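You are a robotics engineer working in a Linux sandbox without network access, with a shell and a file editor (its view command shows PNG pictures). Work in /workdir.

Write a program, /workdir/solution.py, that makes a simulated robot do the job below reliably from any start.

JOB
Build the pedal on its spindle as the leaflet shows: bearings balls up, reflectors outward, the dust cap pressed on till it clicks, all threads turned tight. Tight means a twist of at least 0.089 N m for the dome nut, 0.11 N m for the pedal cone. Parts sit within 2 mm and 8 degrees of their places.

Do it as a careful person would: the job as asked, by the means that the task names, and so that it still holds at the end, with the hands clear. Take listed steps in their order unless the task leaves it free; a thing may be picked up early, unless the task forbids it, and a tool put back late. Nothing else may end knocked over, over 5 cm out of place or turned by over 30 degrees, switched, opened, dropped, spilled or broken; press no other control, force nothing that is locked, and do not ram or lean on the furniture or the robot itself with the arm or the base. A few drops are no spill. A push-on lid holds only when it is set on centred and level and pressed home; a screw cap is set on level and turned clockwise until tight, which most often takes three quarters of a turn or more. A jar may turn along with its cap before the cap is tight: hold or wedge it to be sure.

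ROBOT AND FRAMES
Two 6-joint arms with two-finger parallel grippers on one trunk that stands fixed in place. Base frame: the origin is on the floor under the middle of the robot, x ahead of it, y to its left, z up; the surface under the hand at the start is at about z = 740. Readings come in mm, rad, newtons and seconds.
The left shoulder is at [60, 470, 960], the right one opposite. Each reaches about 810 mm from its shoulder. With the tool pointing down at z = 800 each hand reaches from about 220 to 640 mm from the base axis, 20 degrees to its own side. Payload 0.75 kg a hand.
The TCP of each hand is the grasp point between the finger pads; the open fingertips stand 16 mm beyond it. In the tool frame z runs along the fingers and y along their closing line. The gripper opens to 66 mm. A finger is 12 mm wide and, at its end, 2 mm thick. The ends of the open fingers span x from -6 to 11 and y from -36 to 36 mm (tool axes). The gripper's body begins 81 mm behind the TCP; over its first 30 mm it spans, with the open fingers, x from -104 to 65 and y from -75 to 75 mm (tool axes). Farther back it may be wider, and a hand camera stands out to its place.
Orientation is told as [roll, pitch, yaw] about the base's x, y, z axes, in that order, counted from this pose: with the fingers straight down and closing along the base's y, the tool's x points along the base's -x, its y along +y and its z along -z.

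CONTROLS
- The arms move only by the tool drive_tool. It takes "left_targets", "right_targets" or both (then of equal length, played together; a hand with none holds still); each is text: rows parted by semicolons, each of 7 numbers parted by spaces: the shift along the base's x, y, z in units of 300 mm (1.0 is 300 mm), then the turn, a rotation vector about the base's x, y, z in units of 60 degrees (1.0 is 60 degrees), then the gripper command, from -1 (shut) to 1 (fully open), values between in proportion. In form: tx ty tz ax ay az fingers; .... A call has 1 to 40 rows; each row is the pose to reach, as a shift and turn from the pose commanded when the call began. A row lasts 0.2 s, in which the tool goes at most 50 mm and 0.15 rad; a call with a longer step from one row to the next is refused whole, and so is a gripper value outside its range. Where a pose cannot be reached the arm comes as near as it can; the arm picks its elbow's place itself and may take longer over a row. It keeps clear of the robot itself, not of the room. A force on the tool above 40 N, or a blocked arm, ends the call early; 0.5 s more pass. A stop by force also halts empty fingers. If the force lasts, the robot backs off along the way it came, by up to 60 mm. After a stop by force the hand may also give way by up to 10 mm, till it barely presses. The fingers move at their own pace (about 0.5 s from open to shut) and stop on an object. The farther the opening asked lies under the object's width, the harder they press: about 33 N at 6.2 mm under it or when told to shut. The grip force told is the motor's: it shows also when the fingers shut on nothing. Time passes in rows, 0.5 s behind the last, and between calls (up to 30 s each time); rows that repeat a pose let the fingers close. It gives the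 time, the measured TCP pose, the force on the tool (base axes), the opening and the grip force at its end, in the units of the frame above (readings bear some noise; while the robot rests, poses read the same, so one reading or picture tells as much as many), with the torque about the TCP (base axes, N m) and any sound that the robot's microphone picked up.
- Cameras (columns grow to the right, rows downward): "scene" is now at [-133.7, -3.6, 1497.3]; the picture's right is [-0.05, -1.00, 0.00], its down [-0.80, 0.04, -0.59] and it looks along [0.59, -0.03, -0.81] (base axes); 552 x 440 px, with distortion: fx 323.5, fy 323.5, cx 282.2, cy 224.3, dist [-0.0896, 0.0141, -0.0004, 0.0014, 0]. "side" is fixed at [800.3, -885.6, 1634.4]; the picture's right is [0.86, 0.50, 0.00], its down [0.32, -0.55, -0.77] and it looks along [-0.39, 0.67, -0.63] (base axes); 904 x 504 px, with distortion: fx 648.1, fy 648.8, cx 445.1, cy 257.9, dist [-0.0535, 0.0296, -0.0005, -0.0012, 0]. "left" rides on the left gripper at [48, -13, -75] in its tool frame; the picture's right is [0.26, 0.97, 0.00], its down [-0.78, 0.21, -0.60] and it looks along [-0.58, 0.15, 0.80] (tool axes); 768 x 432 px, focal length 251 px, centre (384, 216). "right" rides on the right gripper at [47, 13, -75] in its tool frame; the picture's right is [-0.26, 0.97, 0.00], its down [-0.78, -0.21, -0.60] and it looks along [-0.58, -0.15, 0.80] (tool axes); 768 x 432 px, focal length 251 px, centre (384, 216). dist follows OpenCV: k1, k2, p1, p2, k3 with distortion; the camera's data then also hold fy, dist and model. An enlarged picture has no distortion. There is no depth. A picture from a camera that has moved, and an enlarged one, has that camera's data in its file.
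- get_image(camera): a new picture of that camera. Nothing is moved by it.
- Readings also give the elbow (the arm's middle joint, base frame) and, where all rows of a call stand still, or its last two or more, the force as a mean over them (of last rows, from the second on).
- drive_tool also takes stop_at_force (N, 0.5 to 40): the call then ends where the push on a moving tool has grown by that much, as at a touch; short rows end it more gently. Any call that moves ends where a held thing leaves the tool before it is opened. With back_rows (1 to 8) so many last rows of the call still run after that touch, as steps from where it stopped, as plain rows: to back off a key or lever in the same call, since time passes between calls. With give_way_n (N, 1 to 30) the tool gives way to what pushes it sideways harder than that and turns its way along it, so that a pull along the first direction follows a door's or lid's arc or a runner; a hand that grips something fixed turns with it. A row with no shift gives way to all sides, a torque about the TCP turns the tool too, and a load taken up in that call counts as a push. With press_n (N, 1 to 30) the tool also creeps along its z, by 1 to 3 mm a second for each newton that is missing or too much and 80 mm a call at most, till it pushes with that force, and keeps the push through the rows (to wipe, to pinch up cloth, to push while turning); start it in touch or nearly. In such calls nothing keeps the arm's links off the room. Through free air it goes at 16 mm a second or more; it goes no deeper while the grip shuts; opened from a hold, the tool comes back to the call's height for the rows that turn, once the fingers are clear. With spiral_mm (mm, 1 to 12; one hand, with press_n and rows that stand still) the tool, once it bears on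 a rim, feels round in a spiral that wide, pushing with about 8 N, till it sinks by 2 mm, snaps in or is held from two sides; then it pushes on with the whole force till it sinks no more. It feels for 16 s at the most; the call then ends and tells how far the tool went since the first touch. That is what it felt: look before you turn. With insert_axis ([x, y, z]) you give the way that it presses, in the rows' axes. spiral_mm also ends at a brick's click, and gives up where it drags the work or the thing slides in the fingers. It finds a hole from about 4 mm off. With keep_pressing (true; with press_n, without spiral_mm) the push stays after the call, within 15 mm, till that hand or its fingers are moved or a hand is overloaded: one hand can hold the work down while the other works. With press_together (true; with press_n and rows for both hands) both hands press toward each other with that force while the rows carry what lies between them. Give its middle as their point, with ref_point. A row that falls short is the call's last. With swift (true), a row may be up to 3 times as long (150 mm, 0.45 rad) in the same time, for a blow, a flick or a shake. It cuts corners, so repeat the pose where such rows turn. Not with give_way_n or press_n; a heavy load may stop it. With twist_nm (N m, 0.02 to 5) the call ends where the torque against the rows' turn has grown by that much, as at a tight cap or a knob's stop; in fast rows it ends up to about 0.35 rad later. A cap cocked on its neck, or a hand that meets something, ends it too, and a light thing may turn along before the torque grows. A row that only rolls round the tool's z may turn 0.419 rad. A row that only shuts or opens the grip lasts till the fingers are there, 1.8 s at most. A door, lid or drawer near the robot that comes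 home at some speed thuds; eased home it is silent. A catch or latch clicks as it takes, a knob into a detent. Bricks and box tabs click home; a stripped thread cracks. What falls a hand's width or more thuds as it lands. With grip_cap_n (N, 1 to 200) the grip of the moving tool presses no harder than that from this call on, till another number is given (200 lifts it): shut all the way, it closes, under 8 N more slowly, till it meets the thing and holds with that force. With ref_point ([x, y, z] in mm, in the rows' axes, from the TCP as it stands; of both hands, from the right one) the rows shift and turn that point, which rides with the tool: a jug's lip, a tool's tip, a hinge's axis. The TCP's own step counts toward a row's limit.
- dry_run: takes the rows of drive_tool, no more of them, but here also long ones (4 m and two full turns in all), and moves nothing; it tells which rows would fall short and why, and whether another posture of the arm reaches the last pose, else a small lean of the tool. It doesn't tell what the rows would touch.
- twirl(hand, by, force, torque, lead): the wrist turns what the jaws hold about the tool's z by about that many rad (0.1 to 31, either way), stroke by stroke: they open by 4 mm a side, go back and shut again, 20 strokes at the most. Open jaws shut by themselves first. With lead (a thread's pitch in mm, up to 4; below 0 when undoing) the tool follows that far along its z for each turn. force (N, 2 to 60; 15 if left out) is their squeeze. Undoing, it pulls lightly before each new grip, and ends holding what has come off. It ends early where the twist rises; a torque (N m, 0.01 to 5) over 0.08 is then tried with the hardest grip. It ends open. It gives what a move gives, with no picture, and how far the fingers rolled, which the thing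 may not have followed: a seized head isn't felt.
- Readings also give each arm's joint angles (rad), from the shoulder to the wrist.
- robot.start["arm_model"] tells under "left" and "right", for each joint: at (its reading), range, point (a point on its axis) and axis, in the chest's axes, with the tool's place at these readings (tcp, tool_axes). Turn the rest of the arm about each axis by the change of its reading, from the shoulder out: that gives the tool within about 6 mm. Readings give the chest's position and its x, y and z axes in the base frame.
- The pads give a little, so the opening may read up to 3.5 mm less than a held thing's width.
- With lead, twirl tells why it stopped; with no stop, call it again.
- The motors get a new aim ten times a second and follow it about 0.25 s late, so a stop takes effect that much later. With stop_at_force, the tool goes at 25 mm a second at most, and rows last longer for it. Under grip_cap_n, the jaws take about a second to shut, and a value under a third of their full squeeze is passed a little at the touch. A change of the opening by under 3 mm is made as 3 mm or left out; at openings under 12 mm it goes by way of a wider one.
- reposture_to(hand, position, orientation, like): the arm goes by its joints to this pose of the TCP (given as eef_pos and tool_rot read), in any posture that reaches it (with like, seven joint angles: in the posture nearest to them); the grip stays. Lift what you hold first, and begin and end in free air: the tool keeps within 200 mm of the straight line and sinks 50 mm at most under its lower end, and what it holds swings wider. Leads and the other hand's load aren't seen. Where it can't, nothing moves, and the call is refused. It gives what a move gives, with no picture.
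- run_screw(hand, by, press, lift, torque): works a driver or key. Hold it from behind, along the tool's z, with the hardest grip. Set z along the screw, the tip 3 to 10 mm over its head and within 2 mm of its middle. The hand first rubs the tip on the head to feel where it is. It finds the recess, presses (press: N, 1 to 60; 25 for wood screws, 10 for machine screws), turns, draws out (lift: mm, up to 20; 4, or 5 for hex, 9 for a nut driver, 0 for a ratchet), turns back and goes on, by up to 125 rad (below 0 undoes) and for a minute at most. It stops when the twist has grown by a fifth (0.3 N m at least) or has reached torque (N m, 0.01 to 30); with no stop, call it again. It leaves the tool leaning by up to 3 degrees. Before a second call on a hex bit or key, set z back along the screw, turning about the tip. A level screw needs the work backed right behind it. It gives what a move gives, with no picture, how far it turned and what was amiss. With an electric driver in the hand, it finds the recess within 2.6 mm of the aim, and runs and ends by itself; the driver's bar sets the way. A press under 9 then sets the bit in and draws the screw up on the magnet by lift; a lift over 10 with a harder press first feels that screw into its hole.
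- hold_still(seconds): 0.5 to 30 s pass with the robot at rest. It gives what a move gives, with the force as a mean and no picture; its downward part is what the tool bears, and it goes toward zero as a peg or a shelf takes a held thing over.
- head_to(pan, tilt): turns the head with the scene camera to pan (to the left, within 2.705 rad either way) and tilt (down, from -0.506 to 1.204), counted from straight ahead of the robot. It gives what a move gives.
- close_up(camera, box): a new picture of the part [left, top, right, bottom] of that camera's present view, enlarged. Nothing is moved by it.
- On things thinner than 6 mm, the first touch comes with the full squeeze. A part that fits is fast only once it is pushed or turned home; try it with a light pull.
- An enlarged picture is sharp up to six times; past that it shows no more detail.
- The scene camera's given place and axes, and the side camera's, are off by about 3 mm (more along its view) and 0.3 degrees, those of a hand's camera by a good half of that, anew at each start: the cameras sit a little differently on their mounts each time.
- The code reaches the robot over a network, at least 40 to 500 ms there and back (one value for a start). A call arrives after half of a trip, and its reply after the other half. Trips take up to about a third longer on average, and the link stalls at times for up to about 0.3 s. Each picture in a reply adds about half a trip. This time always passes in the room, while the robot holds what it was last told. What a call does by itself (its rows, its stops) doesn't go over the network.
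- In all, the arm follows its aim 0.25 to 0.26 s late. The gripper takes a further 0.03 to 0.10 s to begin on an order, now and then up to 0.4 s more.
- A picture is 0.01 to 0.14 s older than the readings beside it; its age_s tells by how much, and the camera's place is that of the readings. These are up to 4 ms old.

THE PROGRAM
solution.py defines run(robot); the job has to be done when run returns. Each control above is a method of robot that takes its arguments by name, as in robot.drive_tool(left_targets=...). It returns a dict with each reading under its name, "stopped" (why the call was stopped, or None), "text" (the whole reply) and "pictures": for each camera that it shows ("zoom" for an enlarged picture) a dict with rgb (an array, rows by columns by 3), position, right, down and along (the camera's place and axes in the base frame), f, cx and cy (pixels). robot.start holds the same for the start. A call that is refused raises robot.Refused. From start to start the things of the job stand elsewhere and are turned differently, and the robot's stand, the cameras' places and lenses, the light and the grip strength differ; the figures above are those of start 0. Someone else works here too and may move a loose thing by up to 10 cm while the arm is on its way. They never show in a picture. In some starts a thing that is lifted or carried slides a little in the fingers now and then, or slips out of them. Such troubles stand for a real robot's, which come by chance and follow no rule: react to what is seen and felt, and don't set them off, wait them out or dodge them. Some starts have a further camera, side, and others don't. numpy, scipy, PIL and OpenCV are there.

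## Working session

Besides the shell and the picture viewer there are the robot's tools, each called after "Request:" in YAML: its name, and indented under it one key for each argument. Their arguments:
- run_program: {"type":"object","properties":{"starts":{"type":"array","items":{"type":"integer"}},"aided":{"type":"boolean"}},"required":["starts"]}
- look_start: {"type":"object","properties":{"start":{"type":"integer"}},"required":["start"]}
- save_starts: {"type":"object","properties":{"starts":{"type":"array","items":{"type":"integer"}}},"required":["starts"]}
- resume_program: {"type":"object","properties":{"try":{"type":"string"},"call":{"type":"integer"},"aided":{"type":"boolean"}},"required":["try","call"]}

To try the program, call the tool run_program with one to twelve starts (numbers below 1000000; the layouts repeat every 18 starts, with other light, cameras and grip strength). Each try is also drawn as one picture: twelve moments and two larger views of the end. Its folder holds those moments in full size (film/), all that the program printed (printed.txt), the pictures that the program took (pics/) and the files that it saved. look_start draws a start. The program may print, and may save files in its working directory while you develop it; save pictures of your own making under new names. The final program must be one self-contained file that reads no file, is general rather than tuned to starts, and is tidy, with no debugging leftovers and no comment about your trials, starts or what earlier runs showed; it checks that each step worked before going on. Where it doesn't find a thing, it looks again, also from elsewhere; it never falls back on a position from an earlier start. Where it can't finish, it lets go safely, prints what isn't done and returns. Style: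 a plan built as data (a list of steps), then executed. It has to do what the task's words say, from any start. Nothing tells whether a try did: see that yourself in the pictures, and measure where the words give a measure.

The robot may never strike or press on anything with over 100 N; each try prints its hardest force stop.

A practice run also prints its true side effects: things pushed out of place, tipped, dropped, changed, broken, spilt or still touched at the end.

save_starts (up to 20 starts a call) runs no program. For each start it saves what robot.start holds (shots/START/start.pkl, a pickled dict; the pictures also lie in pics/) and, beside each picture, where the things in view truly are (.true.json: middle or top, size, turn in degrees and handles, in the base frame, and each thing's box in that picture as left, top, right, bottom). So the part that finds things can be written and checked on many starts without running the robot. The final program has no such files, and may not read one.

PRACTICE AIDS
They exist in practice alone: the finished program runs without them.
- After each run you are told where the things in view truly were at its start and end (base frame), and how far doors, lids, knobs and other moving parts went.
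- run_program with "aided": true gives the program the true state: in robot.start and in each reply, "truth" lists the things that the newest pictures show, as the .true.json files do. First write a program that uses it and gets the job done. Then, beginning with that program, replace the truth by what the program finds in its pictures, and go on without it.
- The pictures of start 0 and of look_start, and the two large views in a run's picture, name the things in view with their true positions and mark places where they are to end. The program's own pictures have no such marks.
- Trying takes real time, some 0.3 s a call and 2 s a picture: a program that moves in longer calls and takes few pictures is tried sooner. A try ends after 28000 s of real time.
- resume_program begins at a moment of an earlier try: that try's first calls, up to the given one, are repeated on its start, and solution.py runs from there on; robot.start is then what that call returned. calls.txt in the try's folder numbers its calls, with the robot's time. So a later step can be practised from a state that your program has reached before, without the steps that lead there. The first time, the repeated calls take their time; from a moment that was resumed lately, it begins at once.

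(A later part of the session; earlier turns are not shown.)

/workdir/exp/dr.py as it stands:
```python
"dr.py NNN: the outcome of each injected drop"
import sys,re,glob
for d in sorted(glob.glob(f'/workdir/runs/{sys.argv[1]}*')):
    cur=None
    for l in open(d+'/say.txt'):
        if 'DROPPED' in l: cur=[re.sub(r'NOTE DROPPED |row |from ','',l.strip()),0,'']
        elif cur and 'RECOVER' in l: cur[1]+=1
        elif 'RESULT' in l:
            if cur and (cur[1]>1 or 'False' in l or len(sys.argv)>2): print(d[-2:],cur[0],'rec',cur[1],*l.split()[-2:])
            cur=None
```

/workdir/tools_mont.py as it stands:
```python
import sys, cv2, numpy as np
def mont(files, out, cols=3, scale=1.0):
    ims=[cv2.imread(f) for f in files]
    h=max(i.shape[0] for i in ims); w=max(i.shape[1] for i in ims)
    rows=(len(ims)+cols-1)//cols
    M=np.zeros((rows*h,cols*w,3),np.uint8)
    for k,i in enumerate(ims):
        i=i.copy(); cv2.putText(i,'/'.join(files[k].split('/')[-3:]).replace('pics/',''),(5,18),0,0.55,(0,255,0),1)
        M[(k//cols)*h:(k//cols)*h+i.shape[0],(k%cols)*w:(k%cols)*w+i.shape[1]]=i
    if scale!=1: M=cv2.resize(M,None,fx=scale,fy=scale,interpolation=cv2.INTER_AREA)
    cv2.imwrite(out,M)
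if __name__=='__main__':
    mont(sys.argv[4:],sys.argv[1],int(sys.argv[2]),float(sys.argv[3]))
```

Request:
run_program:
  starts: [114,116,118,120,122,125,127,129,131,133,137,141]
  aided: true

```text
start 114: the program ran to its end; ended at 2305 s after 1389 calls; force stops 0; side effects: pedal cap is still touched; picture: runs/046_start114/film.png
truly, at the start (base frame, mm): pedal spindle middle [469.0, -23.0, 805.0], turned 22.0 degrees; blue seal middle [376.0, -185.0, 758.0], turned -89.0 degrees; pedal bearing middle [376.0, -242.0, 760.0], turned -89.0 degrees; studded end plate middle [485.0, 101.0, 789.0], turned -153.0 degrees; pedal barrel middle [466.0, 161.0, 782.0], turned 123.0 degrees; rubber tread block middle [375.0, 148.0, 782.0], turned 156.0 degrees; amber reflector middle [494.0, -321.0, 779.0], turned -89.0 degrees; rubber tread block middle [406.0, 104.0, 782.0], turned -94.0 degrees; amber reflector middle [495.0, -369.0, 779.0], turned -89.0 degrees; outer end plate middle [388.0, 269.0, 762.0], turned -89.0 degrees; pedal washer middle [377.0, -302.0, 759.0], turned -89.0 degrees; pedal washer middle [377.0, -357.0, 759.0], turned -89.0 degrees; pedal bearing middle [436.0, -297.0, 760.0], turned -89.0 degrees; dome nut middle [460.0, -211.0, 756.0], turned -135.0 degrees; dome nut middle [499.0, -191.0, 756.0], turned -31.0 degrees; pedal cone middle [338.0, -392.0, 750.0], turned 84.0 degrees
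truly, at the end (base frame, mm): pedal spindle middle [337.0, -12.0, 805.0], turned 24.0 degrees; blue seal middle [337.0, -12.0, 775.0], turned -66.0 degrees; pedal bearing middle [337.0, -12.0, 780.0], turned -56.0 degrees; studded end plate middle [338.0, -12.0, 823.0], turned -155.0 degrees; pedal barrel middle [338.0, -12.0, 818.0], turned 80.0 degrees; rubber tread block middle [307.0, -26.0, 818.0], turned -156.0 degrees; amber reflector middle [376.0, 6.0, 821.0], turned -153.0 degrees; rubber tread block middle [368.0, 2.0, 818.0], turned 27.0 degrees; amber reflector middle [300.0, -29.0, 821.0], turned -156.0 degrees; outer end plate middle [337.0, -12.0, 855.0], turned 25.0 degrees; pedal washer middle [366.0, 1.0, 855.0], turned 55.0 degrees; pedal washer middle [309.0, -25.0, 855.0], turned -57.0 degrees; pedal bearing middle [428.0, -298.0, 758.0], turned -86.0 degrees; dome nut middle [370.0, 141.0, 756.0], turned 150.0 degrees; dome nut middle [499.0, -191.0, 756.0], turned -31.0 degrees; pedal cone middle [409.0, -113.0, 744.0], turned 138.0 degrees
bring the jig within reach: the jig is not where it was
fit the first tread block: test drop
fit the second tread block: test drop
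fit the second tread block: the tread block is not where it was
fit the second tread block: the tread block is not where it was
fit the second tread block: the tread block is not where it was
fit the second reflector: test drop
fit the second washer: test drop
screw on the first dome nut: test drop
fit the outer bearing: test drop
fit the outer bearing: no way to take the bearing was found
fit the outer bearing: no way to take the bearing was found
fit the outer bearing: no way to take the bearing was found
fit the outer bearing: no way to take the bearing was found
fit the outer bearing: no way to take the bearing was found
fit the outer bearing: no way to take the bearing was found
screw on the cone: test drop
press on the dust cap: test drop

start 116: the program ran to its end; ended at 1439 s after 1315 calls; force stops 0; side effects: pedal cap is still touched; picture: runs/046_start116/film.png
truly, at the start (base frame, mm): pedal spindle middle [393.0, 23.0, 805.0], turned -101.0 degrees; blue seal middle [335.0, -134.0, 758.0], turned -92.0 degrees; pedal bearing middle [333.0, -191.0, 760.0], turned -92.0 degrees; studded end plate middle [523.0, 278.0, 786.0], turned 175.0 degrees; pedal barrel middle [418.0, 232.0, 782.0], turned 46.0 degrees; rubber tread block middle [438.0, 171.0, 782.0], turned 5.0 degrees; amber reflector middle [448.0, -274.0, 779.0], turned -92.0 degrees; rubber tread block middle [393.0, 158.0, 782.0], turned 126.0 degrees; amber reflector middle [447.0, -322.0, 779.0], turned -92.0 degrees; outer end plate middle [356.0, 318.0, 762.0], turned -91.0 degrees; pedal washer middle [332.0, -251.0, 759.0], turned -92.0 degrees; pedal washer middle [330.0, -306.0, 759.0], turned -92.0 degrees; pedal bearing middle [391.0, -248.0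, 760.0], turned -92.0 degrees; dome nut middle [395.0, -196.0, 756.0], turned -52.0 degrees; dome nut middle [437.0, -137.0, 756.0], turned -90.0 degrees; pedal cone middle [497.0, -366.0, 744.0], turned 104.0 degrees
truly, at the end (base frame, mm): pedal spindle middle [300.0, 5.0, 805.0], turned -108.0 degrees; blue seal middle [300.0, 4.0, 775.0], turned -79.0 degrees; pedal bearing middle [300.0, 4.0, 780.0], turned -79.0 degrees; studded end plate middle [300.0, 4.0, 823.0], turned -107.0 degrees; pedal barrel middle [300.0, 5.0, 818.0], turned 29.0 degrees; rubber tread block middle [310.0, 36.0, 818.0], turned 71.0 degrees; amber reflector middle [288.0, -36.0, 821.0], turned 73.0 degrees; rubber tread block middle [290.0, -28.0, 818.0], turned -107.0 degrees; amber reflector middle [313.0, 43.0, 821.0], turned -109.0 degrees; outer end plate middle [300.0, 4.0, 855.0], turned 74.0 degrees; pedal washer middle [291.0, -26.0, 855.0], turned -86.0 degrees; pedal washer middle [310.0, 35.0, 855.0], turned -163.0 degrees; pedal bearing middle [300.0, 5.0, 858.0], turned -79.0 degrees; dome nut middle [395.0, -196.0, 756.0], turned -52.0 degrees; dome nut middle [366.0, -150.0, 756.0], turned -60.0 degrees; pedal cone middle [427.0, -140.0, 753.0], turned 77.0 degrees
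fit the studded plate: test drop
fit the first tread block: test drop
fit the first tread block: the tread block would not go on
fit the first reflector: test drop
fit the first washer: test drop
fit the second washer: test drop
screw on the first dome nut: test drop
fit the outer bearing: test drop
fit the outer bearing: the fingers missed the bearing
fit the outer bearing: no way to take the bearing was found
fit the outer bearing: the fingers missed the bearing
fit the outer bearing: the fingers missed the bearing
fit the outer bearing: the fingers missed the bearing
fit the outer bearing: the fingers missed the bearing
screw on the cone: test drop
press on the dust cap: test drop

start 118: the program ran to its end; ended at 2218 s after 1351 calls; force stops 0; side effects: pedal cap is still touched; picture: runs/046_start118/film.png
truly, at the start (base frame, mm): pedal spindle middle [436.0, 25.0, 805.0], turned -171.0 degrees; blue seal middle [356.0, -117.0, 758.0], turned -90.0 degrees; pedal bearing middle [356.0, -174.0, 760.0], turned -90.0 degrees; studded end plate middle [526.0, 374.0, 788.0], turned -23.0 degrees; pedal barrel middle [452.0, 294.0, 782.0], turned 147.0 degrees; rubber tread block middle [378.0, 271.0, 782.0], turned 97.0 degrees; amber reflector middle [473.0, -254.0, 779.0], turned -90.0 degrees; rubber tread block middle [429.0, 225.0, 782.0], turned 36.0 degrees; amber reflector middle [473.0, -302.0, 779.0], turned -90.0 degrees; outer end plate middle [368.0, 360.0, 762.0], turned -83.0 degrees; pedal washer middle [356.0, -234.0, 759.0], turned -90.0 degrees; pedal washer middle [356.0, -289.0, 759.0], turned -90.0 degrees; pedal bearing middle [415.0, -229.0, 760.0], turned -90.0 degrees; dome nut middle [462.0, -111.0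, 756.0], turned -48.0 degrees; dome nut middle [415.0, -167.0, 756.0], turned -90.0 degrees; pedal cone middle [426.0, -297.0, 753.0], turned 16.0 degrees
truly, at the end (base frame, mm): pedal spindle middle [336.0, -8.0, 805.0], turned -171.0 degrees; blue seal middle [338.0, -29.0, 764.0], turned -83.0 degrees; pedal bearing middle [346.0, -90.0, 752.0], turned -86.0 degrees; studded end plate middle [336.0, -8.0, 822.0], turned -170.0 degrees; pedal barrel middle [337.0, -8.0, 818.0], turned 153.0 degrees; rubber tread block middle [369.0, -2.0, 818.0], turned 12.0 degrees; amber reflector middle [296.0, -16.0, 821.0], turned -168.0 degrees; rubber tread block middle [304.0, -14.0, 818.0], turned -168.0 degrees; amber reflector middle [377.0, -1.0, 821.0], turned -168.0 degrees; outer end plate middle [337.0, -8.0, 855.0], turned -169.0 degrees; pedal washer middle [305.0, -14.0, 855.0], turned -69.0 degrees; pedal washer middle [368.0, -2.0, 855.0], turned -87.0 degrees; pedal bearing middle [346.0, -38.0, 767.0], turned -83.0 degrees; dome nut middle [389.0, -131.0, 756.0], turned 60.0 degrees; dome nut middle [415.0, -167.0, 756.0], turned -90.0 degrees; pedal cone middle [426.0, -297.0, 753.0], turned 16.0 degrees
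fit the seal: test drop
fit the seal: the seal is not where it was
fit the seal: the seal is not where it was
fit the seal: the seal is not where it was
fit the seal: the seal is not where it was
fit the seal: the seal is not where it was
fit the seal: the seal is not where it was
fit the inner bearing: test drop
fit the inner bearing: the bearing is not in its seat
fit the studded plate: stopped in row 6 (left hand): the held thing left the tool; the commanded pose is now the measured one
fit the second washer: test drop
screw on the first dome nut: test drop
fit the outer bearing: test drop
fit the outer bearing: no way to take the bearing was found
fit the outer bearing: no way to take the bearing was found
fit the outer bearing: no way to take the bearing was found
fit the outer bearing: no way to take the bearing was found
fit the outer bearing: no way to take the bearing was found
fit the outer bearing: no way to take the bearing was found
screw on the cone: the cone is not where it was
screw on the cone: the cone is not where it was
screw on the cone: the cone is not where it was
screw on the cone: the cone is not where it was
screw on the cone: the cone is not where it was
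screw on the cone: the cone is not where it was
screw on the cone: the cone is not where it was
press on the dust cap: test drop

start 120: the program ran to its end; ended at 1969 s after 1501 calls; force stops 1, the hardest at 40 N; side effects: none; picture: runs/046_start120/film.png
truly, at the start (base frame, mm): pedal spindle middle [366.0, 28.0, 805.0], turned -125.0 degrees; blue seal middle [351.0, -124.0, 758.0], turned -81.0 degrees; pedal bearing middle [361.0, -181.0, 760.0], turned -81.0 degrees; studded end plate middle [446.0, 395.0, 780.0], turned 9.0 degrees; pedal barrel middle [348.0, 189.0, 782.0], turned -112.0 degrees; rubber tread block middle [305.0, 232.0, 782.0], turned -113.0 degrees; amber reflector middle [489.0, -241.0, 779.0], turned -81.0 degrees; rubber tread block middle [353.0, 268.0, 782.0], turned -137.0 degrees; amber reflector middle [497.0, -288.0, 779.0], turned -81.0 degrees; outer end plate middle [262.0, 332.0, 762.0], turned -62.0 degrees; pedal washer middle [370.0, -240.0, 759.0], turned -81.0 degrees; pedal washer middle [379.0, -294.0, 759.0], turned -81.0 degrees; pedal bearing middle [428.0, -225.0, 760.0], turned -81.0 degrees; dome nut middle [435.0, -117.0, 756.0], turned 47.0 degrees; dome nut middle [408.0, -184.0, 756.0], turned 96.0 degrees; pedal cone middle [340.0, -334.0, 744.0], turned -59.0 degrees
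truly, at the end (base frame, mm): pedal spindle middle [308.0, -4.0, 805.0], turned -126.0 degrees; blue seal middle [308.0, -5.0, 775.0], turned 77.0 degrees; pedal bearing middle [308.0, -5.0, 780.0], turned -67.0 degrees; studded end plate middle [308.0, -4.0, 823.0], turned -125.0 degrees; pedal barrel middle [308.0, -5.0, 818.0], turned -119.0 degrees; rubber tread block middle [289.0, -31.0, 818.0], turned -126.0 degrees; amber reflector middle [284.0, -38.0, 821.0], turned -126.0 degrees; rubber tread block middle [328.0, 23.0, 818.0], turned 53.0 degrees; amber reflector middle [333.0, 30.0, 821.0], turned 53.0 degrees; outer end plate middle [308.0, -5.0, 855.0], turned -125.0 degrees; pedal washer middle [290.0, -31.0, 855.0], turned 18.0 degrees; pedal washer middle [327.0, 22.0, 855.0], turned -43.0 degrees; pedal bearing middle [322.0, -31.0, 765.0], turned -42.0 degrees; dome nut middle [435.0, -120.0, 756.0], turned 47.0 degrees; dome nut middle [385.0, -139.0, 756.0], turned -150.0 degrees; pedal cone middle [394.0, -198.0, 753.0], turned 24.0 degrees
fit the seal: test drop
fit the seal: the fingers missed the seal
fit the seal: the fingers missed the seal
fit the seal: the fingers missed the seal
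fit the studded plate: test drop
fit the studded plate: stopped in row 4 (left hand): the held thing left the tool; the commanded pose is now the measured one
fit the second tread block: test drop
fit the second reflector: test drop
fit the outer plate: test drop
fit the first washer: test drop
screw on the first dome nut: test drop
fit the outer bearing: test drop
fit the outer bearing: no way to take the bearing was found
fit the outer bearing: no way to take the bearing was found
fit the outer bearing: no way to take the bearing was found
fit the outer bearing: no way to take the bearing was found
fit the outer bearing: no way to take the bearing was found
fit the outer bearing: no way to take the bearing was found
screw on the cone: test drop
screw on the cone: the fingers missed the cone
press on the dust cap: test drop
press on the dust cap: the dust cap is not where it was
press on the dust cap: the dust cap is not where it was
press on the dust cap: the dust cap was not found
press on the dust cap: the dust cap is not where it was
press on the dust cap: the dust cap is not where it was
press on the dust cap: the dust cap was not found

start 122: the program ran to its end; ended at 2305 s after 1605 calls; force stops 1, the hardest at 40 N; side effects: pedal cap is still touched; picture: runs/046_start122/film.png
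truly, at the start (base frame, mm): pedal spindle middle [483.0, 64.0, 805.0], turned 59.0 degrees; blue seal middle [449.0, -99.0, 758.0], turned -76.0 degrees; pedal bearing middle [463.0, -154.0, 760.0], turned -76.0 degrees; studded end plate middle [511.0, 379.0, 789.0], turned 9.0 degrees; pedal barrel middle [462.0, 285.0, 782.0], turned -100.0 degrees; rubber tread block middle [416.0, 297.0, 782.0], turned -127.0 degrees; amber reflector middle [596.0, -203.0, 779.0], turned -76.0 degrees; rubber tread block middle [378.0, 235.0, 782.0], turned 35.0 degrees; amber reflector middle [607.0, -250.0, 779.0], turned -76.0 degrees; outer end plate middle [356.0, 346.0, 762.0], turned -76.0 degrees; pedal washer middle [477.0, -212.0, 759.0], turned -76.0 degrees; pedal washer middle [491.0, -266.0, 759.0], turned -76.0 degrees; pedal bearing middle [533.0, -193.0, 760.0], turned -76.0 degrees; dome nut middle [501.0, -116.0, 756.0], turned 40.0 degrees; dome nut middle [527.0, -149.0, 756.0], turned 25.0 degrees; pedal cone middle [530.0, -317.0, 744.0], turned 125.0 degrees
truly, at the end (base frame, mm): pedal spindle middle [343.0, -27.0, 805.0], turned 56.0 degrees; blue seal middle [469.0, -79.0, 750.0], turned -10.0 degrees; pedal bearing middle [343.0, -27.0, 778.0], turned -63.0 degrees; studded end plate middle [343.0, -27.0, 822.0], turned 57.0 degrees; pedal barrel middle [343.0, -27.0, 818.0], turned -101.0 degrees; rubber tread block middle [361.0, 1.0, 818.0], turned 58.0 degrees; amber reflector middle [366.0, 8.0, 821.0], turned -122.0 degrees; rubber tread block middle [325.0, -54.0, 818.0], turned -122.0 degrees; amber reflector middle [320.0, -61.0, 821.0], turned 58.0 degrees; outer end plate middle [343.0, -26.0, 855.0], turned 56.0 degrees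; pedal washer middle [361.0, 0.0, 855.0], turned -59.0 degrees; pedal washer middle [325.0, -54.0, 855.0], turned -34.0 degrees; pedal bearing middle [501.0, -160.0, 752.0], turned -59.0 degrees; dome nut middle [392.0, -151.0, 747.0], turned 60.0 degrees; dome nut middle [417.0, -59.0, 747.0], turned 96.0 degrees; pedal cone middle [401.0, -191.0, 744.0], turned -116.0 degrees
fit the seal: test drop
fit the seal: the fingers missed the seal
fit the seal: the fingers missed the seal
fit the seal: the fingers missed the seal
fit the seal: the fingers missed the seal
fit the seal: the fingers missed the seal
fit the seal: the fingers missed the seal
fit the studded plate: test drop
fit the second tread block: test drop
fit the second tread block: the tread block would not go on
fit the first reflector: test drop
fit the second reflector: test drop
screw on the first dome nut: test drop
fit the outer bearing: test drop
screw on the cone: test drop
press on the dust cap: test drop

start 125: the program ran to its end; ended at 2727 s after 1669 calls; force stops 0; side effects: pedal cap is still touched; picture: runs/046_start125/film.png
truly, at the start (base frame, mm): pedal spindle middle [411.0, 19.0, 805.0], turned -103.0 degrees; blue seal middle [468.0, -122.0, 758.0], turned -78.0 degrees; pedal bearing middle [479.0, -178.0, 760.0], turned -78.0 degrees; studded end plate middle [592.0, 142.0, 780.0], turned 81.0 degrees; pedal barrel middle [403.0, 226.0, 782.0], turned 11.0 degrees; rubber tread block middle [451.0, 260.0, 782.0], turned -109.0 degrees; amber reflector middle [610.0, -233.0, 779.0], turned -78.0 degrees; rubber tread block middle [467.0, 202.0, 782.0], turned 164.0 degrees; amber reflector middle [620.0, -280.0, 779.0], turned -78.0 degrees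; outer end plate middle [393.0, 330.0, 762.0], turned -79.0 degrees; pedal washer middle [491.0, -237.0, 759.0], turned -78.0 degrees; pedal washer middle [502.0, -291.0, 759.0], turned -78.0 degrees; pedal bearing middle [548.0, -220.0, 760.0], turned -78.0 degrees; dome nut middle [600.0, -190.0, 756.0], turned 49.0 degrees; dome nut middle [521.0, -129.0, 756.0], turned 49.0 degrees; pedal cone middle [512.0, -334.0, 753.0], turned -125.0 degrees
truly, at the end (base frame, mm): pedal spindle middle [358.0, -37.0, 805.0], turned -106.0 degrees; blue seal middle [380.0, -191.0, 741.0], turned 180.0 degrees; pedal bearing middle [358.0, -37.0, 777.0], turned -46.0 degrees; studded end plate middle [358.0, -37.0, 822.0], turned 74.0 degrees; pedal barrel middle [358.0, -38.0, 818.0], turned 26.0 degrees; rubber tread block middle [366.0, -5.0, 818.0], turned 74.0 degrees; amber reflector middle [346.0, -77.0, 821.0], turned -104.0 degrees; rubber tread block middle [348.0, -69.0, 818.0], turned -104.0 degrees; amber reflector middle [369.0, 3.0, 821.0], turned -106.0 degrees; outer end plate middle [358.0, -37.0, 855.0], turned 74.0 degrees; pedal washer middle [349.0, -67.0, 855.0], turned 5.0 degrees; pedal washer middle [367.0, -6.0, 855.0], turned -10.0 degrees; pedal bearing middle [358.0, -38.0, 860.0], turned -48.0 degrees; dome nut middle [416.0, -173.0, 747.0], turned 180.0 degrees; dome nut middle [520.0, -129.0, 756.0], turned 49.0 degrees; pedal cone middle [423.0, -245.0, 744.0], turned 174.0 degrees
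fit the seal: test drop
fit the seal: the fingers missed the seal
fit the seal: the fingers missed the seal
fit the seal: the fingers missed the seal
fit the seal: the seal left the fingers
fit the seal: stopped in row 9 (right hand): the held thing left the tool; the commanded pose is now the measured one
fit the seal: the fingers missed the seal
fit the barrel: test drop
fit the first reflector: test drop
fit the first reflector: the reflector could not be taken as it must go on
fit the outer plate: test drop
fit the outer plate: the outer plate is not in its seat
fit the first washer: test drop
fit the first washer: stopped in row 6 (right hand): the held thing left the tool; the commanded pose is now the measured one
fit the first washer: the washer left the fingers
fit the second washer: test drop
screw on the first dome nut: test drop
fit the outer bearing: test drop
fit the outer bearing: the fingers missed the bearing
fit the outer bearing: the fingers missed the bearing
fit the outer bearing: the fingers missed the bearing
fit the outer bearing: the fingers missed the bearing
fit the outer bearing: the fingers missed the bearing
fit the outer bearing: the fingers missed the bearing
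screw on the cone: test drop
press on the dust cap: test drop

start 127: the program ran to its end; ended at 3518 s after 1946 calls; force stops 1, the hardest at 40 N; side effects: pedal cap is still touched; picture: runs/046_start127/film.png
truly, at the start (base frame, mm): pedal spindle middle [522.0, -14.0, 805.0], turned -58.0 degrees; blue seal middle [370.0, -141.0, 758.0], turned -102.0 degrees; pedal bearing middle [358.0, -197.0, 760.0], turned -102.0 degrees; studded end plate middle [642.0, 215.0, 785.0], turned -9.0 degrees; pedal barrel middle [528.0, 149.0, 782.0], turned -177.0 degrees; rubber tread block middle [509.0, 237.0, 782.0], turned 75.0 degrees; amber reflector middle [457.0, -298.0, 779.0], turned -102.0 degrees; rubber tread block middle [473.0, 177.0, 782.0], turned -170.0 degrees; amber reflector middle [447.0, -345.0, 779.0], turned -102.0 degrees; outer end plate middle [479.0, 298.0, 762.0], turned -104.0 degrees; pedal washer middle [346.0, -255.0, 759.0], turned -102.0 degrees; pedal washer middle [335.0, -309.0, 759.0], turned -102.0 degrees; pedal bearing middle [405.0, -262.0, 760.0], turned -102.0 degrees; dome nut middle [456.0, -229.0, 756.0], turned 90.0 degrees; dome nut middle [400.0, -203.0, 756.0], turned -46.0 degrees; pedal cone middle [310.0, -201.0, 744.0], turned -75.0 degrees
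truly, at the end (base frame, mm): pedal spindle middle [330.0, -9.0, 805.0], turned -55.0 degrees; blue seal middle [330.0, -9.0, 775.0], turned -99.0 degrees; pedal bearing middle [330.0, -9.0, 780.0], turned -85.0 degrees; studded end plate middle [330.0, -9.0, 823.0], turned -54.0 degrees; pedal barrel middle [330.0, -9.0, 818.0], turned -127.0 degrees; rubber tread block middle [309.0, 18.0, 818.0], turned 127.0 degrees; amber reflector middle [354.0, -42.0, 821.0], turned -54.0 degrees; rubber tread block middle [349.0, -36.0, 818.0], turned -54.0 degrees; amber reflector middle [304.0, 25.0, 821.0], turned 127.0 degrees; outer end plate middle [329.0, -9.0, 855.0], turned 126.0 degrees; pedal washer middle [339.0, -261.0, 756.0], turned -103.0 degrees; pedal washer middle [348.0, -34.0, 855.0], turned -34.0 degrees; pedal bearing middle [374.0, -165.0, 758.0], turned 22.0 degrees; dome nut middle [456.0, -229.0, 756.0], turned 90.0 degrees; dome nut middle [380.0, -175.0, 756.0], turned -120.0 degrees; pedal cone middle [293.0, -145.0, 744.0], turned -18.0 degrees
fit the seal: test drop
fit the seal: the fingers missed the seal
fit the seal: the fingers missed the seal
fit the barrel: test drop
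fit the barrel: the barrel does not sit right in the fingers
fit the barrel: stopped in row 5 (left hand): the held thing left the tool; the commanded pose is now the measured one
fit the barrel: the barrel is not where it was
fit the first tread block: test drop
fit the second reflector: test drop
fit the outer plate: test drop
fit the first washer: test drop
fit the first washer: the washer is not where it was
fit the first washer: the fingers missed the washer
fit the first washer: the washer was not found
fit the second washer: the washer is not where it was
fit the second washer: the washer was not found
fit the second washer: the washer was not found
fit the second washer: the washer was not found
fit the second washer: the washer was not found
fit the second washer: the washer was not found
fit the second washer: the washer was not found
screw on the first dome nut: test drop
fit the outer bearing: test drop
fit the outer bearing: no way to take the bearing was found
fit the outer bearing: no way to take the bearing was found
fit the outer bearing: no way to take the bearing was found
fit the outer bearing: no way to take the bearing was found
fit the outer bearing: no way to take the bearing was found
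fit the outer bearing: no way to take the bearing was found
screw on the cone: test drop
press on the dust cap: test drop

start 129: the program ran to its end; ended at 1671 s after 1231 calls; force stops 0; side effects: none; picture: runs/046_start129/film.png
truly, at the start (base frame, mm): pedal spindle middle [457.0, -59.0, 805.0], turned 179.0 degrees; blue seal middle [443.0, -171.0, 758.0], turned -83.0 degrees; pedal bearing middle [450.0, -228.0, 760.0], turned -83.0 degrees; studded end plate middle [610.0, 89.0, 780.0], turned 79.0 degrees; pedal barrel middle [408.0, 196.0, 782.0], turned -152.0 degrees; rubber tread block middle [476.0, 241.0, 782.0], turned -8.0 degrees; amber reflector middle [576.0, -293.0, 779.0], turned -83.0 degrees; rubber tread block middle [465.0, 166.0, 782.0], turned -40.0 degrees; amber reflector middle [582.0, -340.0, 779.0], turned -83.0 degrees; outer end plate middle [384.0, 292.0, 762.0], turned -81.0 degrees; pedal washer middle [458.0, -287.0, 759.0], turned -83.0 degrees; pedal washer middle [464.0, -342.0, 759.0], turned -83.0 degrees; pedal bearing middle [515.0, -275.0, 760.0], turned -83.0 degrees; dome nut middle [510.0, -185.0, 756.0], turned 15.0 degrees; dome nut middle [545.0, -262.0, 756.0], turned -175.0 degrees; pedal cone middle [512.0, -393.0, 744.0], turned -77.0 degrees
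truly, at the end (base frame, mm): pedal spindle middle [339.0, -13.0, 805.0], turned 179.0 degrees; blue seal middle [339.0, -13.0, 775.0], turned -61.0 degrees; pedal bearing middle [339.0, -13.0, 780.0], turned -60.0 degrees; studded end plate middle [339.0, -13.0, 823.0], turned -1.0 degrees; pedal barrel middle [339.0, -13.0, 818.0], turned -154.0 degrees; rubber tread block middle [305.0, -13.0, 818.0], turned 180.0 degrees; amber reflector middle [297.0, -13.0, 821.0], turned 180.0 degrees; rubber tread block middle [373.0, -14.0, 818.0], turned 0.0 degrees; amber reflector middle [381.0, -14.0, 821.0], turned 179.0 degrees; outer end plate middle [339.0, -13.0, 855.0], turned 179.0 degrees; pedal washer middle [308.0, -13.0, 855.0], turned -60.0 degrees; pedal washer middle [371.0, -14.0, 855.0], turned 157.0 degrees; pedal bearing middle [478.0, -191.0, 752.0], turned -30.0 degrees; dome nut middle [356.0, -151.0, 747.0], turned 0.0 degrees; dome nut middle [545.0, -262.0, 756.0], turned -175.0 degrees; pedal cone middle [379.0, -178.0, 744.0], turned -31.0 degrees
fit the first tread block: test drop
fit the second reflector: test drop
fit the second washer: test drop
screw on the first dome nut: test drop
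fit the outer bearing: test drop
screw on the cone: test drop
press on the dust cap: test drop
press on the dust cap: the dust cap is not where it was
press on the dust cap: the dust cap is not where it was
press on the dust cap: the dust cap is not where it was
press on the dust cap: the dust cap is not where it was
press on the dust cap: the dust cap is not where it was
press on the dust cap: the dust cap is not where it was

start 131: the program ran to its end; ended at 1746 s after 1267 calls; force stops 0; side effects: pedal cap is still touched; picture: runs/046_start131/film.png
truly, at the start (base frame, mm): pedal spindle middle [477.0, 121.0, 805.0], turned -22.0 degrees; blue seal middle [467.0, -67.0, 758.0], turned -77.0 degrees; pedal bearing middle [480.0, -123.0, 760.0], turned -77.0 degrees; studded end plate middle [584.0, 470.0, 785.0], turned 47.0 degrees; pedal barrel middle [491.0, 278.0, 782.0], turned 11.0 degrees; rubber tread block middle [498.0, 322.0, 782.0], turned -117.0 degrees; amber reflector middle [612.0, -174.0, 779.0], turned -77.0 degrees; rubber tread block middle [464.0, 371.0, 782.0], turned 103.0 degrees; amber reflector middle [623.0, -221.0, 779.0], turned -77.0 degrees; outer end plate middle [411.0, 428.0, 762.0], turned -81.0 degrees; pedal washer middle [494.0, -181.0, 759.0], turned -77.0 degrees; pedal washer middle [506.0, -235.0, 759.0], turned -77.0 degrees; pedal bearing middle [550.0, -163.0, 760.0], turned -77.0 degrees; dome nut middle [579.0, -138.0, 756.0], turned -100.0 degrees; dome nut middle [522.0, -92.0, 756.0], turned 27.0 degrees; pedal cone middle [608.0, -269.0, 750.0], turned 7.0 degrees
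truly, at the end (base frame, mm): pedal spindle middle [428.0, 102.0, 805.0], turned -23.0 degrees; blue seal middle [428.0, 102.0, 775.0], turned -117.0 degrees; pedal bearing middle [428.0, 102.0, 780.0], turned 11.0 degrees; studded end plate middle [428.0, 102.0, 823.0], turned -23.0 degrees; pedal barrel middle [428.0, 102.0, 818.0], turned -15.0 degrees; rubber tread block middle [397.0, 115.0, 818.0], turned 158.0 degrees; amber reflector middle [466.0, 86.0, 821.0], turned -23.0 degrees; rubber tread block middle [458.0, 89.0, 818.0], turned -23.0 degrees; amber reflector middle [389.0, 118.0, 821.0], turned -22.0 degrees; outer end plate middle [428.0, 102.0, 855.0], turned -23.0 degrees; pedal washer middle [458.0, 89.0, 855.0], turned -115.0 degrees; pedal washer middle [398.0, 114.0, 855.0], turned -124.0 degrees; pedal bearing middle [521.0, -132.0, 752.0], turned 16.0 degrees; dome nut middle [577.0, -139.0, 756.0], turned -100.0 degrees; dome nut middle [352.0, 221.0, 747.0], turned 120.0 degrees; pedal cone middle [362.0, -1.0, 744.0], turned -24.0 degrees
fit the inner bearing: test drop
fit the second tread block: test drop
fit the first reflector: test drop
fit the first reflector: the reflector is not where it was
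fit the first reflector: the reflector is not where it was
fit the first reflector: the reflector is not where it was
fit the outer plate: test drop
screw on the first dome nut: the dome nut is not where it was
screw on the first dome nut: test drop
fit the outer bearing: test drop
screw on the cone: test drop
press on the dust cap: test drop

start 133: the program ran to its end; ended at 2033 s after 1330 calls; force stops 0; side effects: pedal cap is still touched; picture: runs/046_start133/film.png
truly, at the start (base frame, mm): pedal spindle middle [443.0, 10.0, 805.0], turned -102.0 degrees; blue seal middle [403.0, -135.0, 758.0], turned -87.0 degrees; pedal bearing middle [406.0, -192.0, 760.0], turned -87.0 degrees; studded end plate middle [605.0, 296.0, 749.0], turned -80.0 degrees; pedal barrel middle [453.0, 211.0, 782.0], turned 36.0 degrees; rubber tread block middle [450.0, 271.0, 782.0], turned -88.0 degrees; amber reflector middle [526.0, -266.0, 779.0], turned -87.0 degrees; rubber tread block middle [447.0, 159.0, 782.0], turned 27.0 degrees; amber reflector middle [529.0, -314.0, 779.0], turned -87.0 degrees; outer end plate middle [400.0, 314.0, 762.0], turned -90.0 degrees; pedal washer middle [408.0, -252.0, 759.0], turned -87.0 degrees; pedal washer middle [411.0, -307.0, 759.0], turned -87.0 degrees; pedal bearing middle [467.0, -244.0, 760.0], turned -87.0 degrees; dome nut middle [521.0, -227.0, 756.0], turned -28.0 degrees; dome nut middle [470.0, -126.0, 756.0], turned -26.0 degrees; pedal cone middle [546.0, -354.0, 749.0], turned -13.0 degrees
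truly, at the end (base frame, mm): pedal spindle middle [315.0, -5.0, 805.0], turned -105.0 degrees; blue seal middle [363.0, -31.0, 751.0], turned 74.0 degrees; pedal bearing middle [394.0, -67.0, 743.0], turned -71.0 degrees; studded end plate middle [315.0, -5.0, 822.0], turned -104.0 degrees; pedal barrel middle [315.0, -5.0, 818.0], turned 14.0 degrees; rubber tread block middle [306.0, -37.0, 818.0], turned -103.0 degrees; amber reflector middle [305.0, -45.0, 821.0], turned -103.0 degrees; rubber tread block middle [323.0, 27.0, 818.0], turned 76.0 degrees; amber reflector middle [324.0, 35.0, 821.0], turned -104.0 degrees; outer end plate middle [315.0, -5.0, 855.0], turned -104.0 degrees; pedal washer middle [307.0, -36.0, 855.0], turned 38.0 degrees; pedal washer middle [323.0, 26.0, 855.0], turned -36.0 degrees; pedal bearing middle [337.0, -155.0, 743.0], turned 0.0 degrees; dome nut middle [522.0, -227.0, 756.0], turned -28.0 degrees; dome nut middle [439.0, -153.0, 756.0], turned 60.0 degrees; pedal cone middle [460.0, -465.0, 744.0], turned -30.0 degrees
fit the seal: test drop
fit the seal: the seal is not where it was
fit the seal: the seal is not where it was
fit the seal: the fingers missed the seal
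fit the seal: the seal is not where it was
fit the seal: the seal is not where it was
fit the seal: the seal is not where it was
fit the inner bearing: test drop
fit the second reflector: test drop
fit the first washer: test drop
screw on the first dome nut: test drop
fit the outer bearing: test drop
screw on the cone: the cone is not where it was
screw on the cone: test drop
screw on the cone: the cone is not where it was
screw on the cone: the fingers missed the cone
screw on the cone: the cone could not be taken as it must go on
screw on the cone: the cone is not where it was
screw on the cone: the cone is not where it was
press on the dust cap: test drop

start 137: the program ran to its end; ended at 1461 s after 1192 calls; force stops 2, the hardest at 40 N; side effects: pedal cap is still touched; picture: runs/046_start137/film.png
truly, at the start (base frame, mm): pedal spindle middle [419.0, 78.0, 805.0], turned 149.0 degrees; blue seal middle [334.0, -64.0, 758.0], turned -92.0 degrees; pedal bearing middle [332.0, -120.0, 760.0], turned -92.0 degrees; studded end plate middle [557.0, 352.0, 780.0], turned 87.0 degrees; pedal barrel middle [483.0, 234.0, 782.0], turned 73.0 degrees; rubber tread block middle [426.0, 345.0, 782.0], turned -78.0 degrees; amber reflector middle [446.0, -205.0, 779.0], turned -92.0 degrees; rubber tread block middle [415.0, 233.0, 782.0], turned 4.0 degrees; amber reflector middle [444.0, -253.0, 779.0], turned -92.0 degrees; outer end plate middle [373.0, 380.0, 762.0], turned -92.0 degrees; pedal washer middle [330.0, -180.0, 759.0], turned -92.0 degrees; pedal washer middle [328.0, -235.0, 759.0], turned -92.0 degrees; pedal bearing middle [389.0, -178.0, 760.0], turned -92.0 degrees; dome nut middle [467.0, -112.0, 756.0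], turned -75.0 degrees; dome nut middle [406.0, -129.0, 756.0], turned 63.0 degrees; pedal cone middle [338.0, -286.0, 750.0], turned -4.0 degrees
truly, at the end (base frame, mm): pedal spindle middle [309.0, 61.0, 805.0], turned 148.0 degrees; blue seal middle [309.0, 61.0, 775.0], turned -92.0 degrees; pedal bearing middle [309.0, 61.0, 780.0], turned -147.0 degrees; studded end plate middle [309.0, 61.0, 823.0], turned -31.0 degrees; pedal barrel middle [309.0, 61.0, 818.0], turned 40.0 degrees; rubber tread block middle [280.0, 78.0, 818.0], turned 147.0 degrees; amber reflector middle [273.0, 83.0, 821.0], turned -33.0 degrees; rubber tread block middle [337.0, 44.0, 818.0], turned -34.0 degrees; amber reflector middle [344.0, 40.0, 821.0], turned 146.0 degrees; outer end plate middle [309.0, 61.0, 855.0], turned 148.0 degrees; pedal washer middle [281.0, 78.0, 855.0], turned -151.0 degrees; pedal washer middle [337.0, 44.0, 855.0], turned 171.0 degrees; pedal bearing middle [266.0, -210.0, 743.0], turned -68.0 degrees; dome nut middle [467.0, -112.0, 756.0], turned -75.0 degrees; dome nut middle [442.0, 95.0, 747.0], turned -30.0 degrees; pedal cone middle [416.0, 123.0, 744.0], turned -157.0 degrees
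fit the barrel: test drop
fit the second reflector: test drop
fit the second reflector: the reflector is not where it was
fit the second reflector: the reflector is not where it was
screw on the first dome nut: test drop
fit the outer bearing: test drop
screw on the cone: test drop
press on the dust cap: test drop

start 141: the program ran to its end; ended at 1603 s after 1175 calls; force stops 0; side effects: pedal cap is still touched; picture: runs/046_start141/film.png
truly, at the start (base frame, mm): pedal spindle middle [347.0, 144.0, 805.0], turned 162.0 degrees; blue seal middle [300.0, -7.0, 758.0], turned -83.0 degrees; pedal bearing middle [307.0, -64.0, 760.0], turned -83.0 degrees; studded end plate middle [455.0, 235.0, 749.0], turned -133.0 degrees; pedal barrel middle [314.0, 356.0, 782.0], turned 128.0 degrees; rubber tread block middle [372.0, 407.0, 782.0], turned -65.0 degrees; amber reflector middle [433.0, -129.0, 779.0], turned -83.0 degrees; rubber tread block middle [319.0, 403.0, 782.0], turned 53.0 degrees; amber reflector middle [439.0, -176.0, 779.0], turned -83.0 degrees; outer end plate middle [247.0, 451.0, 762.0], turned -85.0 degrees; pedal washer middle [314.0, -123.0, 759.0], turned -83.0 degrees; pedal washer middle [321.0, -178.0, 759.0], turned -83.0 degrees; pedal bearing middle [372.0, -111.0, 760.0], turned -83.0 degrees; dome nut middle [428.0, 5.0, 756.0], turned 124.0 degrees; dome nut middle [445.0, -80.0, 756.0], turned 59.0 degrees; pedal cone middle [359.0, 19.0, 753.0], turned -177.0 degrees
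truly, at the end (base frame, mm): pedal spindle middle [347.0, 144.0, 805.0], turned 162.0 degrees; blue seal middle [347.0, 144.0, 775.0], turned -78.0 degrees; pedal bearing middle [347.0, 144.0, 780.0], turned -79.0 degrees; studded end plate middle [347.0, 144.0, 823.0], turned -18.0 degrees; pedal barrel middle [347.0, 144.0, 818.0], turned 110.0 degrees; rubber tread block middle [314.0, 154.0, 818.0], turned 162.0 degrees; amber reflector middle [227.0, 144.0, 742.0], turned -111.0 degrees; rubber tread block middle [378.0, 133.0, 818.0], turned -17.0 degrees; amber reflector middle [437.0, -176.0, 779.0], turned -83.0 degrees; outer end plate middle [347.0, 144.0, 855.0], turned 163.0 degrees; pedal washer middle [317.0, 154.0, 855.0], turned -2.0 degrees; pedal washer middle [377.0, 133.0, 855.0], turned 41.0 degrees; pedal bearing middle [308.0, 64.0, 743.0], turned 20.0 degrees; dome nut middle [428.0, 5.0, 756.0], turned 124.0 degrees; dome nut middle [479.0, 100.0, 747.0], turned -90.0 degrees; pedal cone middle [448.0, 231.0, 744.0], turned 20.0 degrees
fit the seal: test drop
fit the studded plate: test drop
fit the first reflector: test drop
fit the first reflector: the reflector is not where it was
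fit the first reflector: the reflector cannot be reached
fit the first reflector: the reflector cannot be reached
fit the first reflector: the reflector cannot be reached
fit the first reflector: the reflector cannot be reached
fit the first reflector: the reflector cannot be reached
fit the second reflector: the reflector cannot be reached
fit the second reflector: the reflector cannot be reached
fit the second reflector: the reflector cannot be reached
fit the second reflector: the reflector cannot be reached
fit the second reflector: the reflector cannot be reached
fit the second reflector: the reflector cannot be reached
fit the second reflector: the reflector cannot be reached
fit the outer plate: test drop
fit the first washer: test drop
screw on the first dome nut: test drop
fit the outer bearing: test drop
screw on the cone: test drop
press on the dust cap: test drop
```

```bash
cd /workdir; grep -c DROPPED runs/046*/say.txt | cut -d: -f2 | paste -sd+ | bc; python3 exp/dr.py 046; grep -h "RESULT" runs/046*/say.txt | grep -c False
```

```text
14 [547] tread block 9/16 [346 74 980] rec 4 True 228
14 [1195] bearing 1/16 [442 -294 830] rec 6 False 100
16 [339] tread block 3/7 [401 151 830] rec 2 True 243
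16 [1031] bearing 13/15 [305 7 910] rec 6 False 187
18 [84] seal 8/11 [343 -28 910] rec 6 False 147
18 [233] bearing 7/12 [349 -88 912] rec 2 True 70
18 [1059] bearing 11/14 [348 -35 909] rec 6 False 86
20 [76] seal 5/11 [338 -93 911] rec 4 True 184
20 [319] studded plate 5/7 [408 392 838] rec 2 True 94
20 [1031] bearing 12/15 [318 -23 909] rec 6 False 102
20 [1130] cone 13/24 [319 -173 909] rec 2 True 95
20 [1227] dust cap 13/14 [307 -1 912] rec 6 False 293
22 [139] seal 2/10 [453 -93 858] rec 6 False 181
22 [612] tread block 1/35 [371 227 875] rec 2 True 315
25 [119] seal 6/11 [429 -82 913] rec 6 False 261
25 [721] reflector 14/19 [414 -111 932] rec 2 True 179
25 [958] outer plate 1/29 [398 326 830] rec 2 True 132
25 [1086] washer 1/13 [499 -233 836] rec 3 True 111
25 [1378] bearing 13/15 [363 -32 910] rec 6 False 184
27 [101] seal 5/7 [382 -133 797] rec 3 True 137
27 [367] barrel 3/7 [535 150 836] rec 4 True 140
27 [838] washer 6/7 [358 -250 798] rec 4 True 255
27 [1734] bearing 8/15 [381 -144 910] rec 6 False 100
29 [1042] dust cap 13/14 [357 -5 911] rec 6 False 207
31 [487] reflector 6/7 [610 -173 846] rec 4 True 243
33 [74] seal 8/11 [327 -27 910] rec 6 False 204
33 [1064] cone 20/24 [513 -413 911] rec 5 False 252
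37 [600] reflector 6/7 [449 -250 844] rec 3 True 156
41 [461] reflector 16/22 [346 88 952] rec 6 False 145
17bash: bc: command not found
```

```bash
cd /workdir; grep -n "match cone" runs/046_start118/say.txt | head -5; sed -n '/===== 16/,/===== 17/p' runs/046_start118/say.txt | grep -v "bands\|fingers\|PRINT\|TRACK" | cut -c1-150 | head -60
```

```text
14:[9]   match cone 0.48 [420 -293 760] tilt 90
15:[10]   match cone 0.19 [426 -298 760] tilt 90
16:[11]   match cone 0.49 [420 -294 760] tilt 90
17:[12]   match cone 0.19 [435 -302 760] tilt 90
18:[13]   match cone 0.48 [419 -294 760] tilt 90
[1123] ===== 16 screw on the cone real 1931 cpu 241
[1123] PLAN cone: left w21.4 pitch-80 pick lean31 az-63 put lean-40 az-0 at [313 110 747] final=False cost 8.5 cpu 2.3
[1125]   travel [426 293 829] miss [-0 -1 0 -0 0 -0] cpu 0.0
[1127]  look mat 0.81 [1.4 -1.1 -0.3 0.3 0.1 0.0]
[1127]   refit cone 0.03 [-2.0 0.5 -0.0 0.0 0.0 -0.5]
[1127]   match cone 0.09 [387 214 763] tilt 108
[1127] TROUBLE the cone is not where it was
[1127] RECOVER 1 TRUE [90 -289 13] tilt 0 yaw -173
[1129]   travel [300 480 1010] miss [-1 -0 -0 0 -0 0] cpu 0.0
[1135]   match cone 0.14 [329 175 740] tilt 57
[1136]   match cone 0.11 [265 17 754] tilt 11
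[1137]   match cone 0.14 [319 286 743] tilt 37
[1138]   match cone 0.17 [612 249 740] tilt 0
[1139]   match cone 0.15 [612 249 740] tilt 0
[1140]   match cone 0.49 [420 -294 760] tilt 90
[1141]   match cone 0.20 [426 -297 760] tilt 90
[1142]   match cone 0.48 [419 -294 760] tilt 90
[1143]   match cone 0.20 [426 -297 760] tilt 90
[1144]   match cone 0.48 [420 -293 760] tilt 90
[1145]   match cone 0.20 [434 -302 760] tilt 90
[1146]   match cone 0.49 [420 -293 760] tilt 90
[1147]   match cone 0.19 [426 -297 760] tilt 90
[1149]   travel [400 246 942] miss [1 -1 1 0 -0 -0] cpu 0.0
[1151]  look mat 0.85 [-0.7 0.0 -0.1 -0.1 -0.4 -0.0]
[1151]   match cone 0.21 [398 88 740] tilt 0
[1152]   travel [445 307 942] miss [-0 -1 -0 0 0 0] cpu 0.0
[1154]  look mat 0.85 [0.1 0.1 0.1 0.1 -0.1 0.1]
[1154]   match cone 0.25 [486 154 740] tilt 0
[1155]   travel [445 147 942] miss [-1 0 -0 0 0 -0] cpu 0.0
[1157]  look mat 0.88 [-0.1 0.3 -0.0 -0.0 0.0 -0.1]
[1157]   match cone 0.25 [488 -7 740] tilt 0
[1158]   travel [288 306 942] miss [1 -0 0 0 -0 0] cpu 0.0
[1160]  look mat 0.80 [-0.4 0.6 -0.5 0.1 0.1 -0.1]
[1160]   match cone 0.34 [206 180 751] tilt 90
[1161]   travel [288 146 942] miss [-1 -1 -2 -0 0 -0] cpu 0.0
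[1163]  look mat 0.74 [-0.1 -0.3 -0.0 -0.1 0.1 0.2]
[1163]   match cone 0.19 [199 334 740] tilt 19
[1164]   travel [603 315 942] miss [1 0 1 0 -0 0] cpu 0.0
[1166]  look mat 0.76 [1.4 0.6 1.0 0.0 -0.2 0.2]
[1166]   match cone 0.20 [538 293 751] tilt 94
[1167]   travel [604 158 942] miss [1 2 -1 -0 0 0] cpu 0.0
[1169]  look mat 0.80 [0.4 0.4 0.9 0.2 -0.2 0.3]
[1169]   match cone 0.21 [548 120 751] tilt 90
[1170]   travel [449 469 942] miss [1 1 1 -0 -0 -0] cpu 0.0
[1172]  look mat 0.90 [0.1 -0.4 -0.4 0.0 -0.1 -0.1]
[1172]   match cone 0.27 [517 335 746] tilt 47
[1173]   travel [292 466 942] miss [-1 -1 -1 -0 -0 0] cpu 0.0
[1175]  look mat 0.88 [-0.1 -0.7 -0.2 0.1 0.1 -0.2]
[1175]   match cone 0.47 [204 396 751] tilt 101
[1175] PLAN cone: left w21.4 pitch-100 pick lean-21 az2 put lean-21 az2 at [315 150 750] final=False cost 2.1 cpu 6.8
[1176]   travel [240 397 821] miss [-2 1 1 -0 -0 -0] cpu 0.0
[1178]  look mat 0.91 [-1.8 0.5 -0.5 -0.2 0.3 0.1]
[1178]   refit cone 0.27 [5.4 -0.0 0.3 0.4 -4.6 1.2]
[1178]   match cone 0.18 [201 417 751] tilt 90
[1178] TROUBLE the cone is not where it was
[1178] RECOVER 2 TRUE [90 -289 13] tilt 0 yaw -173
[1180]   travel [300 480 1010] miss [2 -1 -1 0 0 0] cpu 0.0
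[1186]   match cone 0.09 [319 304 751] tilt 90
[1187]   match cone 0.16 [313 337 743] tilt 37
[1188]   match cone 0.09 [264 17 754] tilt 8
```

```bash
cd /workdir && sed -n 2,40p runs/046_start118/say.txt | cut -c1-100 | grep match; ls runs/046_start118/ov | head -40 | tr '\n' ' '; python3 tools_mont.py v/m.png 2 1.3 runs/046_start118/ov/0009_mcon.jpg runs/046_start118/ov/0010_mcon.jpg
```

```text
[9]   match reflector 0.77 [475 -255 749] tilt 0
[9]   match reflector 0.81 [475 -303 750] tilt 0
[9]   match seal 1.06 [358 -118 757] tilt 0
[9]   match bearing 0.74 [358 -175 757] tilt 0
[9]   match bearing 0.69 [417 -230 757] tilt 0
[9]   match washer 1.02 [357 -235 758] tilt 0
[9]   match washer 1.02 [357 -290 758] tilt 0
[9]   match dust cap 0.65 [458 -195 749] tilt 0
[9]   match dome nut 0.57 [463 -113 749] tilt 0
[9]   match dome nut 0.57 [416 -168 749] tilt 0
[9]   match cone 0.48 [420 -293 760] tilt 90
[10]   match cone 0.19 [426 -298 760] tilt 90
[11]   match cone 0.49 [420 -294 760] tilt 90
[12]   match cone 0.19 [435 -302 760] tilt 90
[13]   match cone 0.48 [419 -294 760] tilt 90
[14]   match cone 0.19 [426 -298 760] tilt 90
[15]   match cone 0.49 [428 -298 760] tilt 90
[16]   match cone 0.19 [435 -302 760] tilt 90
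[17]   match cone 0.49 [420 -293 760] tilt 90
[18]   match cone 0.20 [426 -298 760] tilt 90
[19]   match cone 0.54 [390 256 760] tilt 91
[20]   match cone 0.53 [394 268 760] tilt 90
[21]   match tread block 0.72 [430 222 749] tilt 0
[21]   match tread block 0.69 [379 269 749] tilt 0
[21]   match outer plate 1.02 [370 358 759] tilt 0
[21]   match studded plate 0.66 [521 371 747] tilt 10
[21]   match barrel 0.71 [453 292 749] tilt 0
0009_mbea.jpg 0009_mcon.jpg 0009_mdom.jpg 0009_mdus.jpg 0009_mref.jpg 0009_msea.jpg 0009_mwas.jpg 0010_mcon.jpg 0011_mcon.jpg 0012_mcon.jpg 0013_mcon.jpg 0014_mcon.jpg 0015_mcon.jpg 0016_mcon.jpg 0017_mcon.jpg 0018_mcon.jpg 0019_mcon.jpg 0020_mcon.jpg 0021_mbar.jpg 0021_mout.jpg 0021_mstu.jpg 0021_mtre.jpg 0026_h.jpg 0027_w.jpg 0029_w.jpg 0031_w.jpg 0048_h.jpg 0049_w.jpg 0051_w.jpg 0054_w.jpg 0069_r.jpg 0069_w.jpg 0072_r.jpg 0072_w.jpg 0076_r.jpg 0076_w.jpg 0081_h.jpg 0095_r.jpg 0095_w.jpg 0099_msea.jpg 
```

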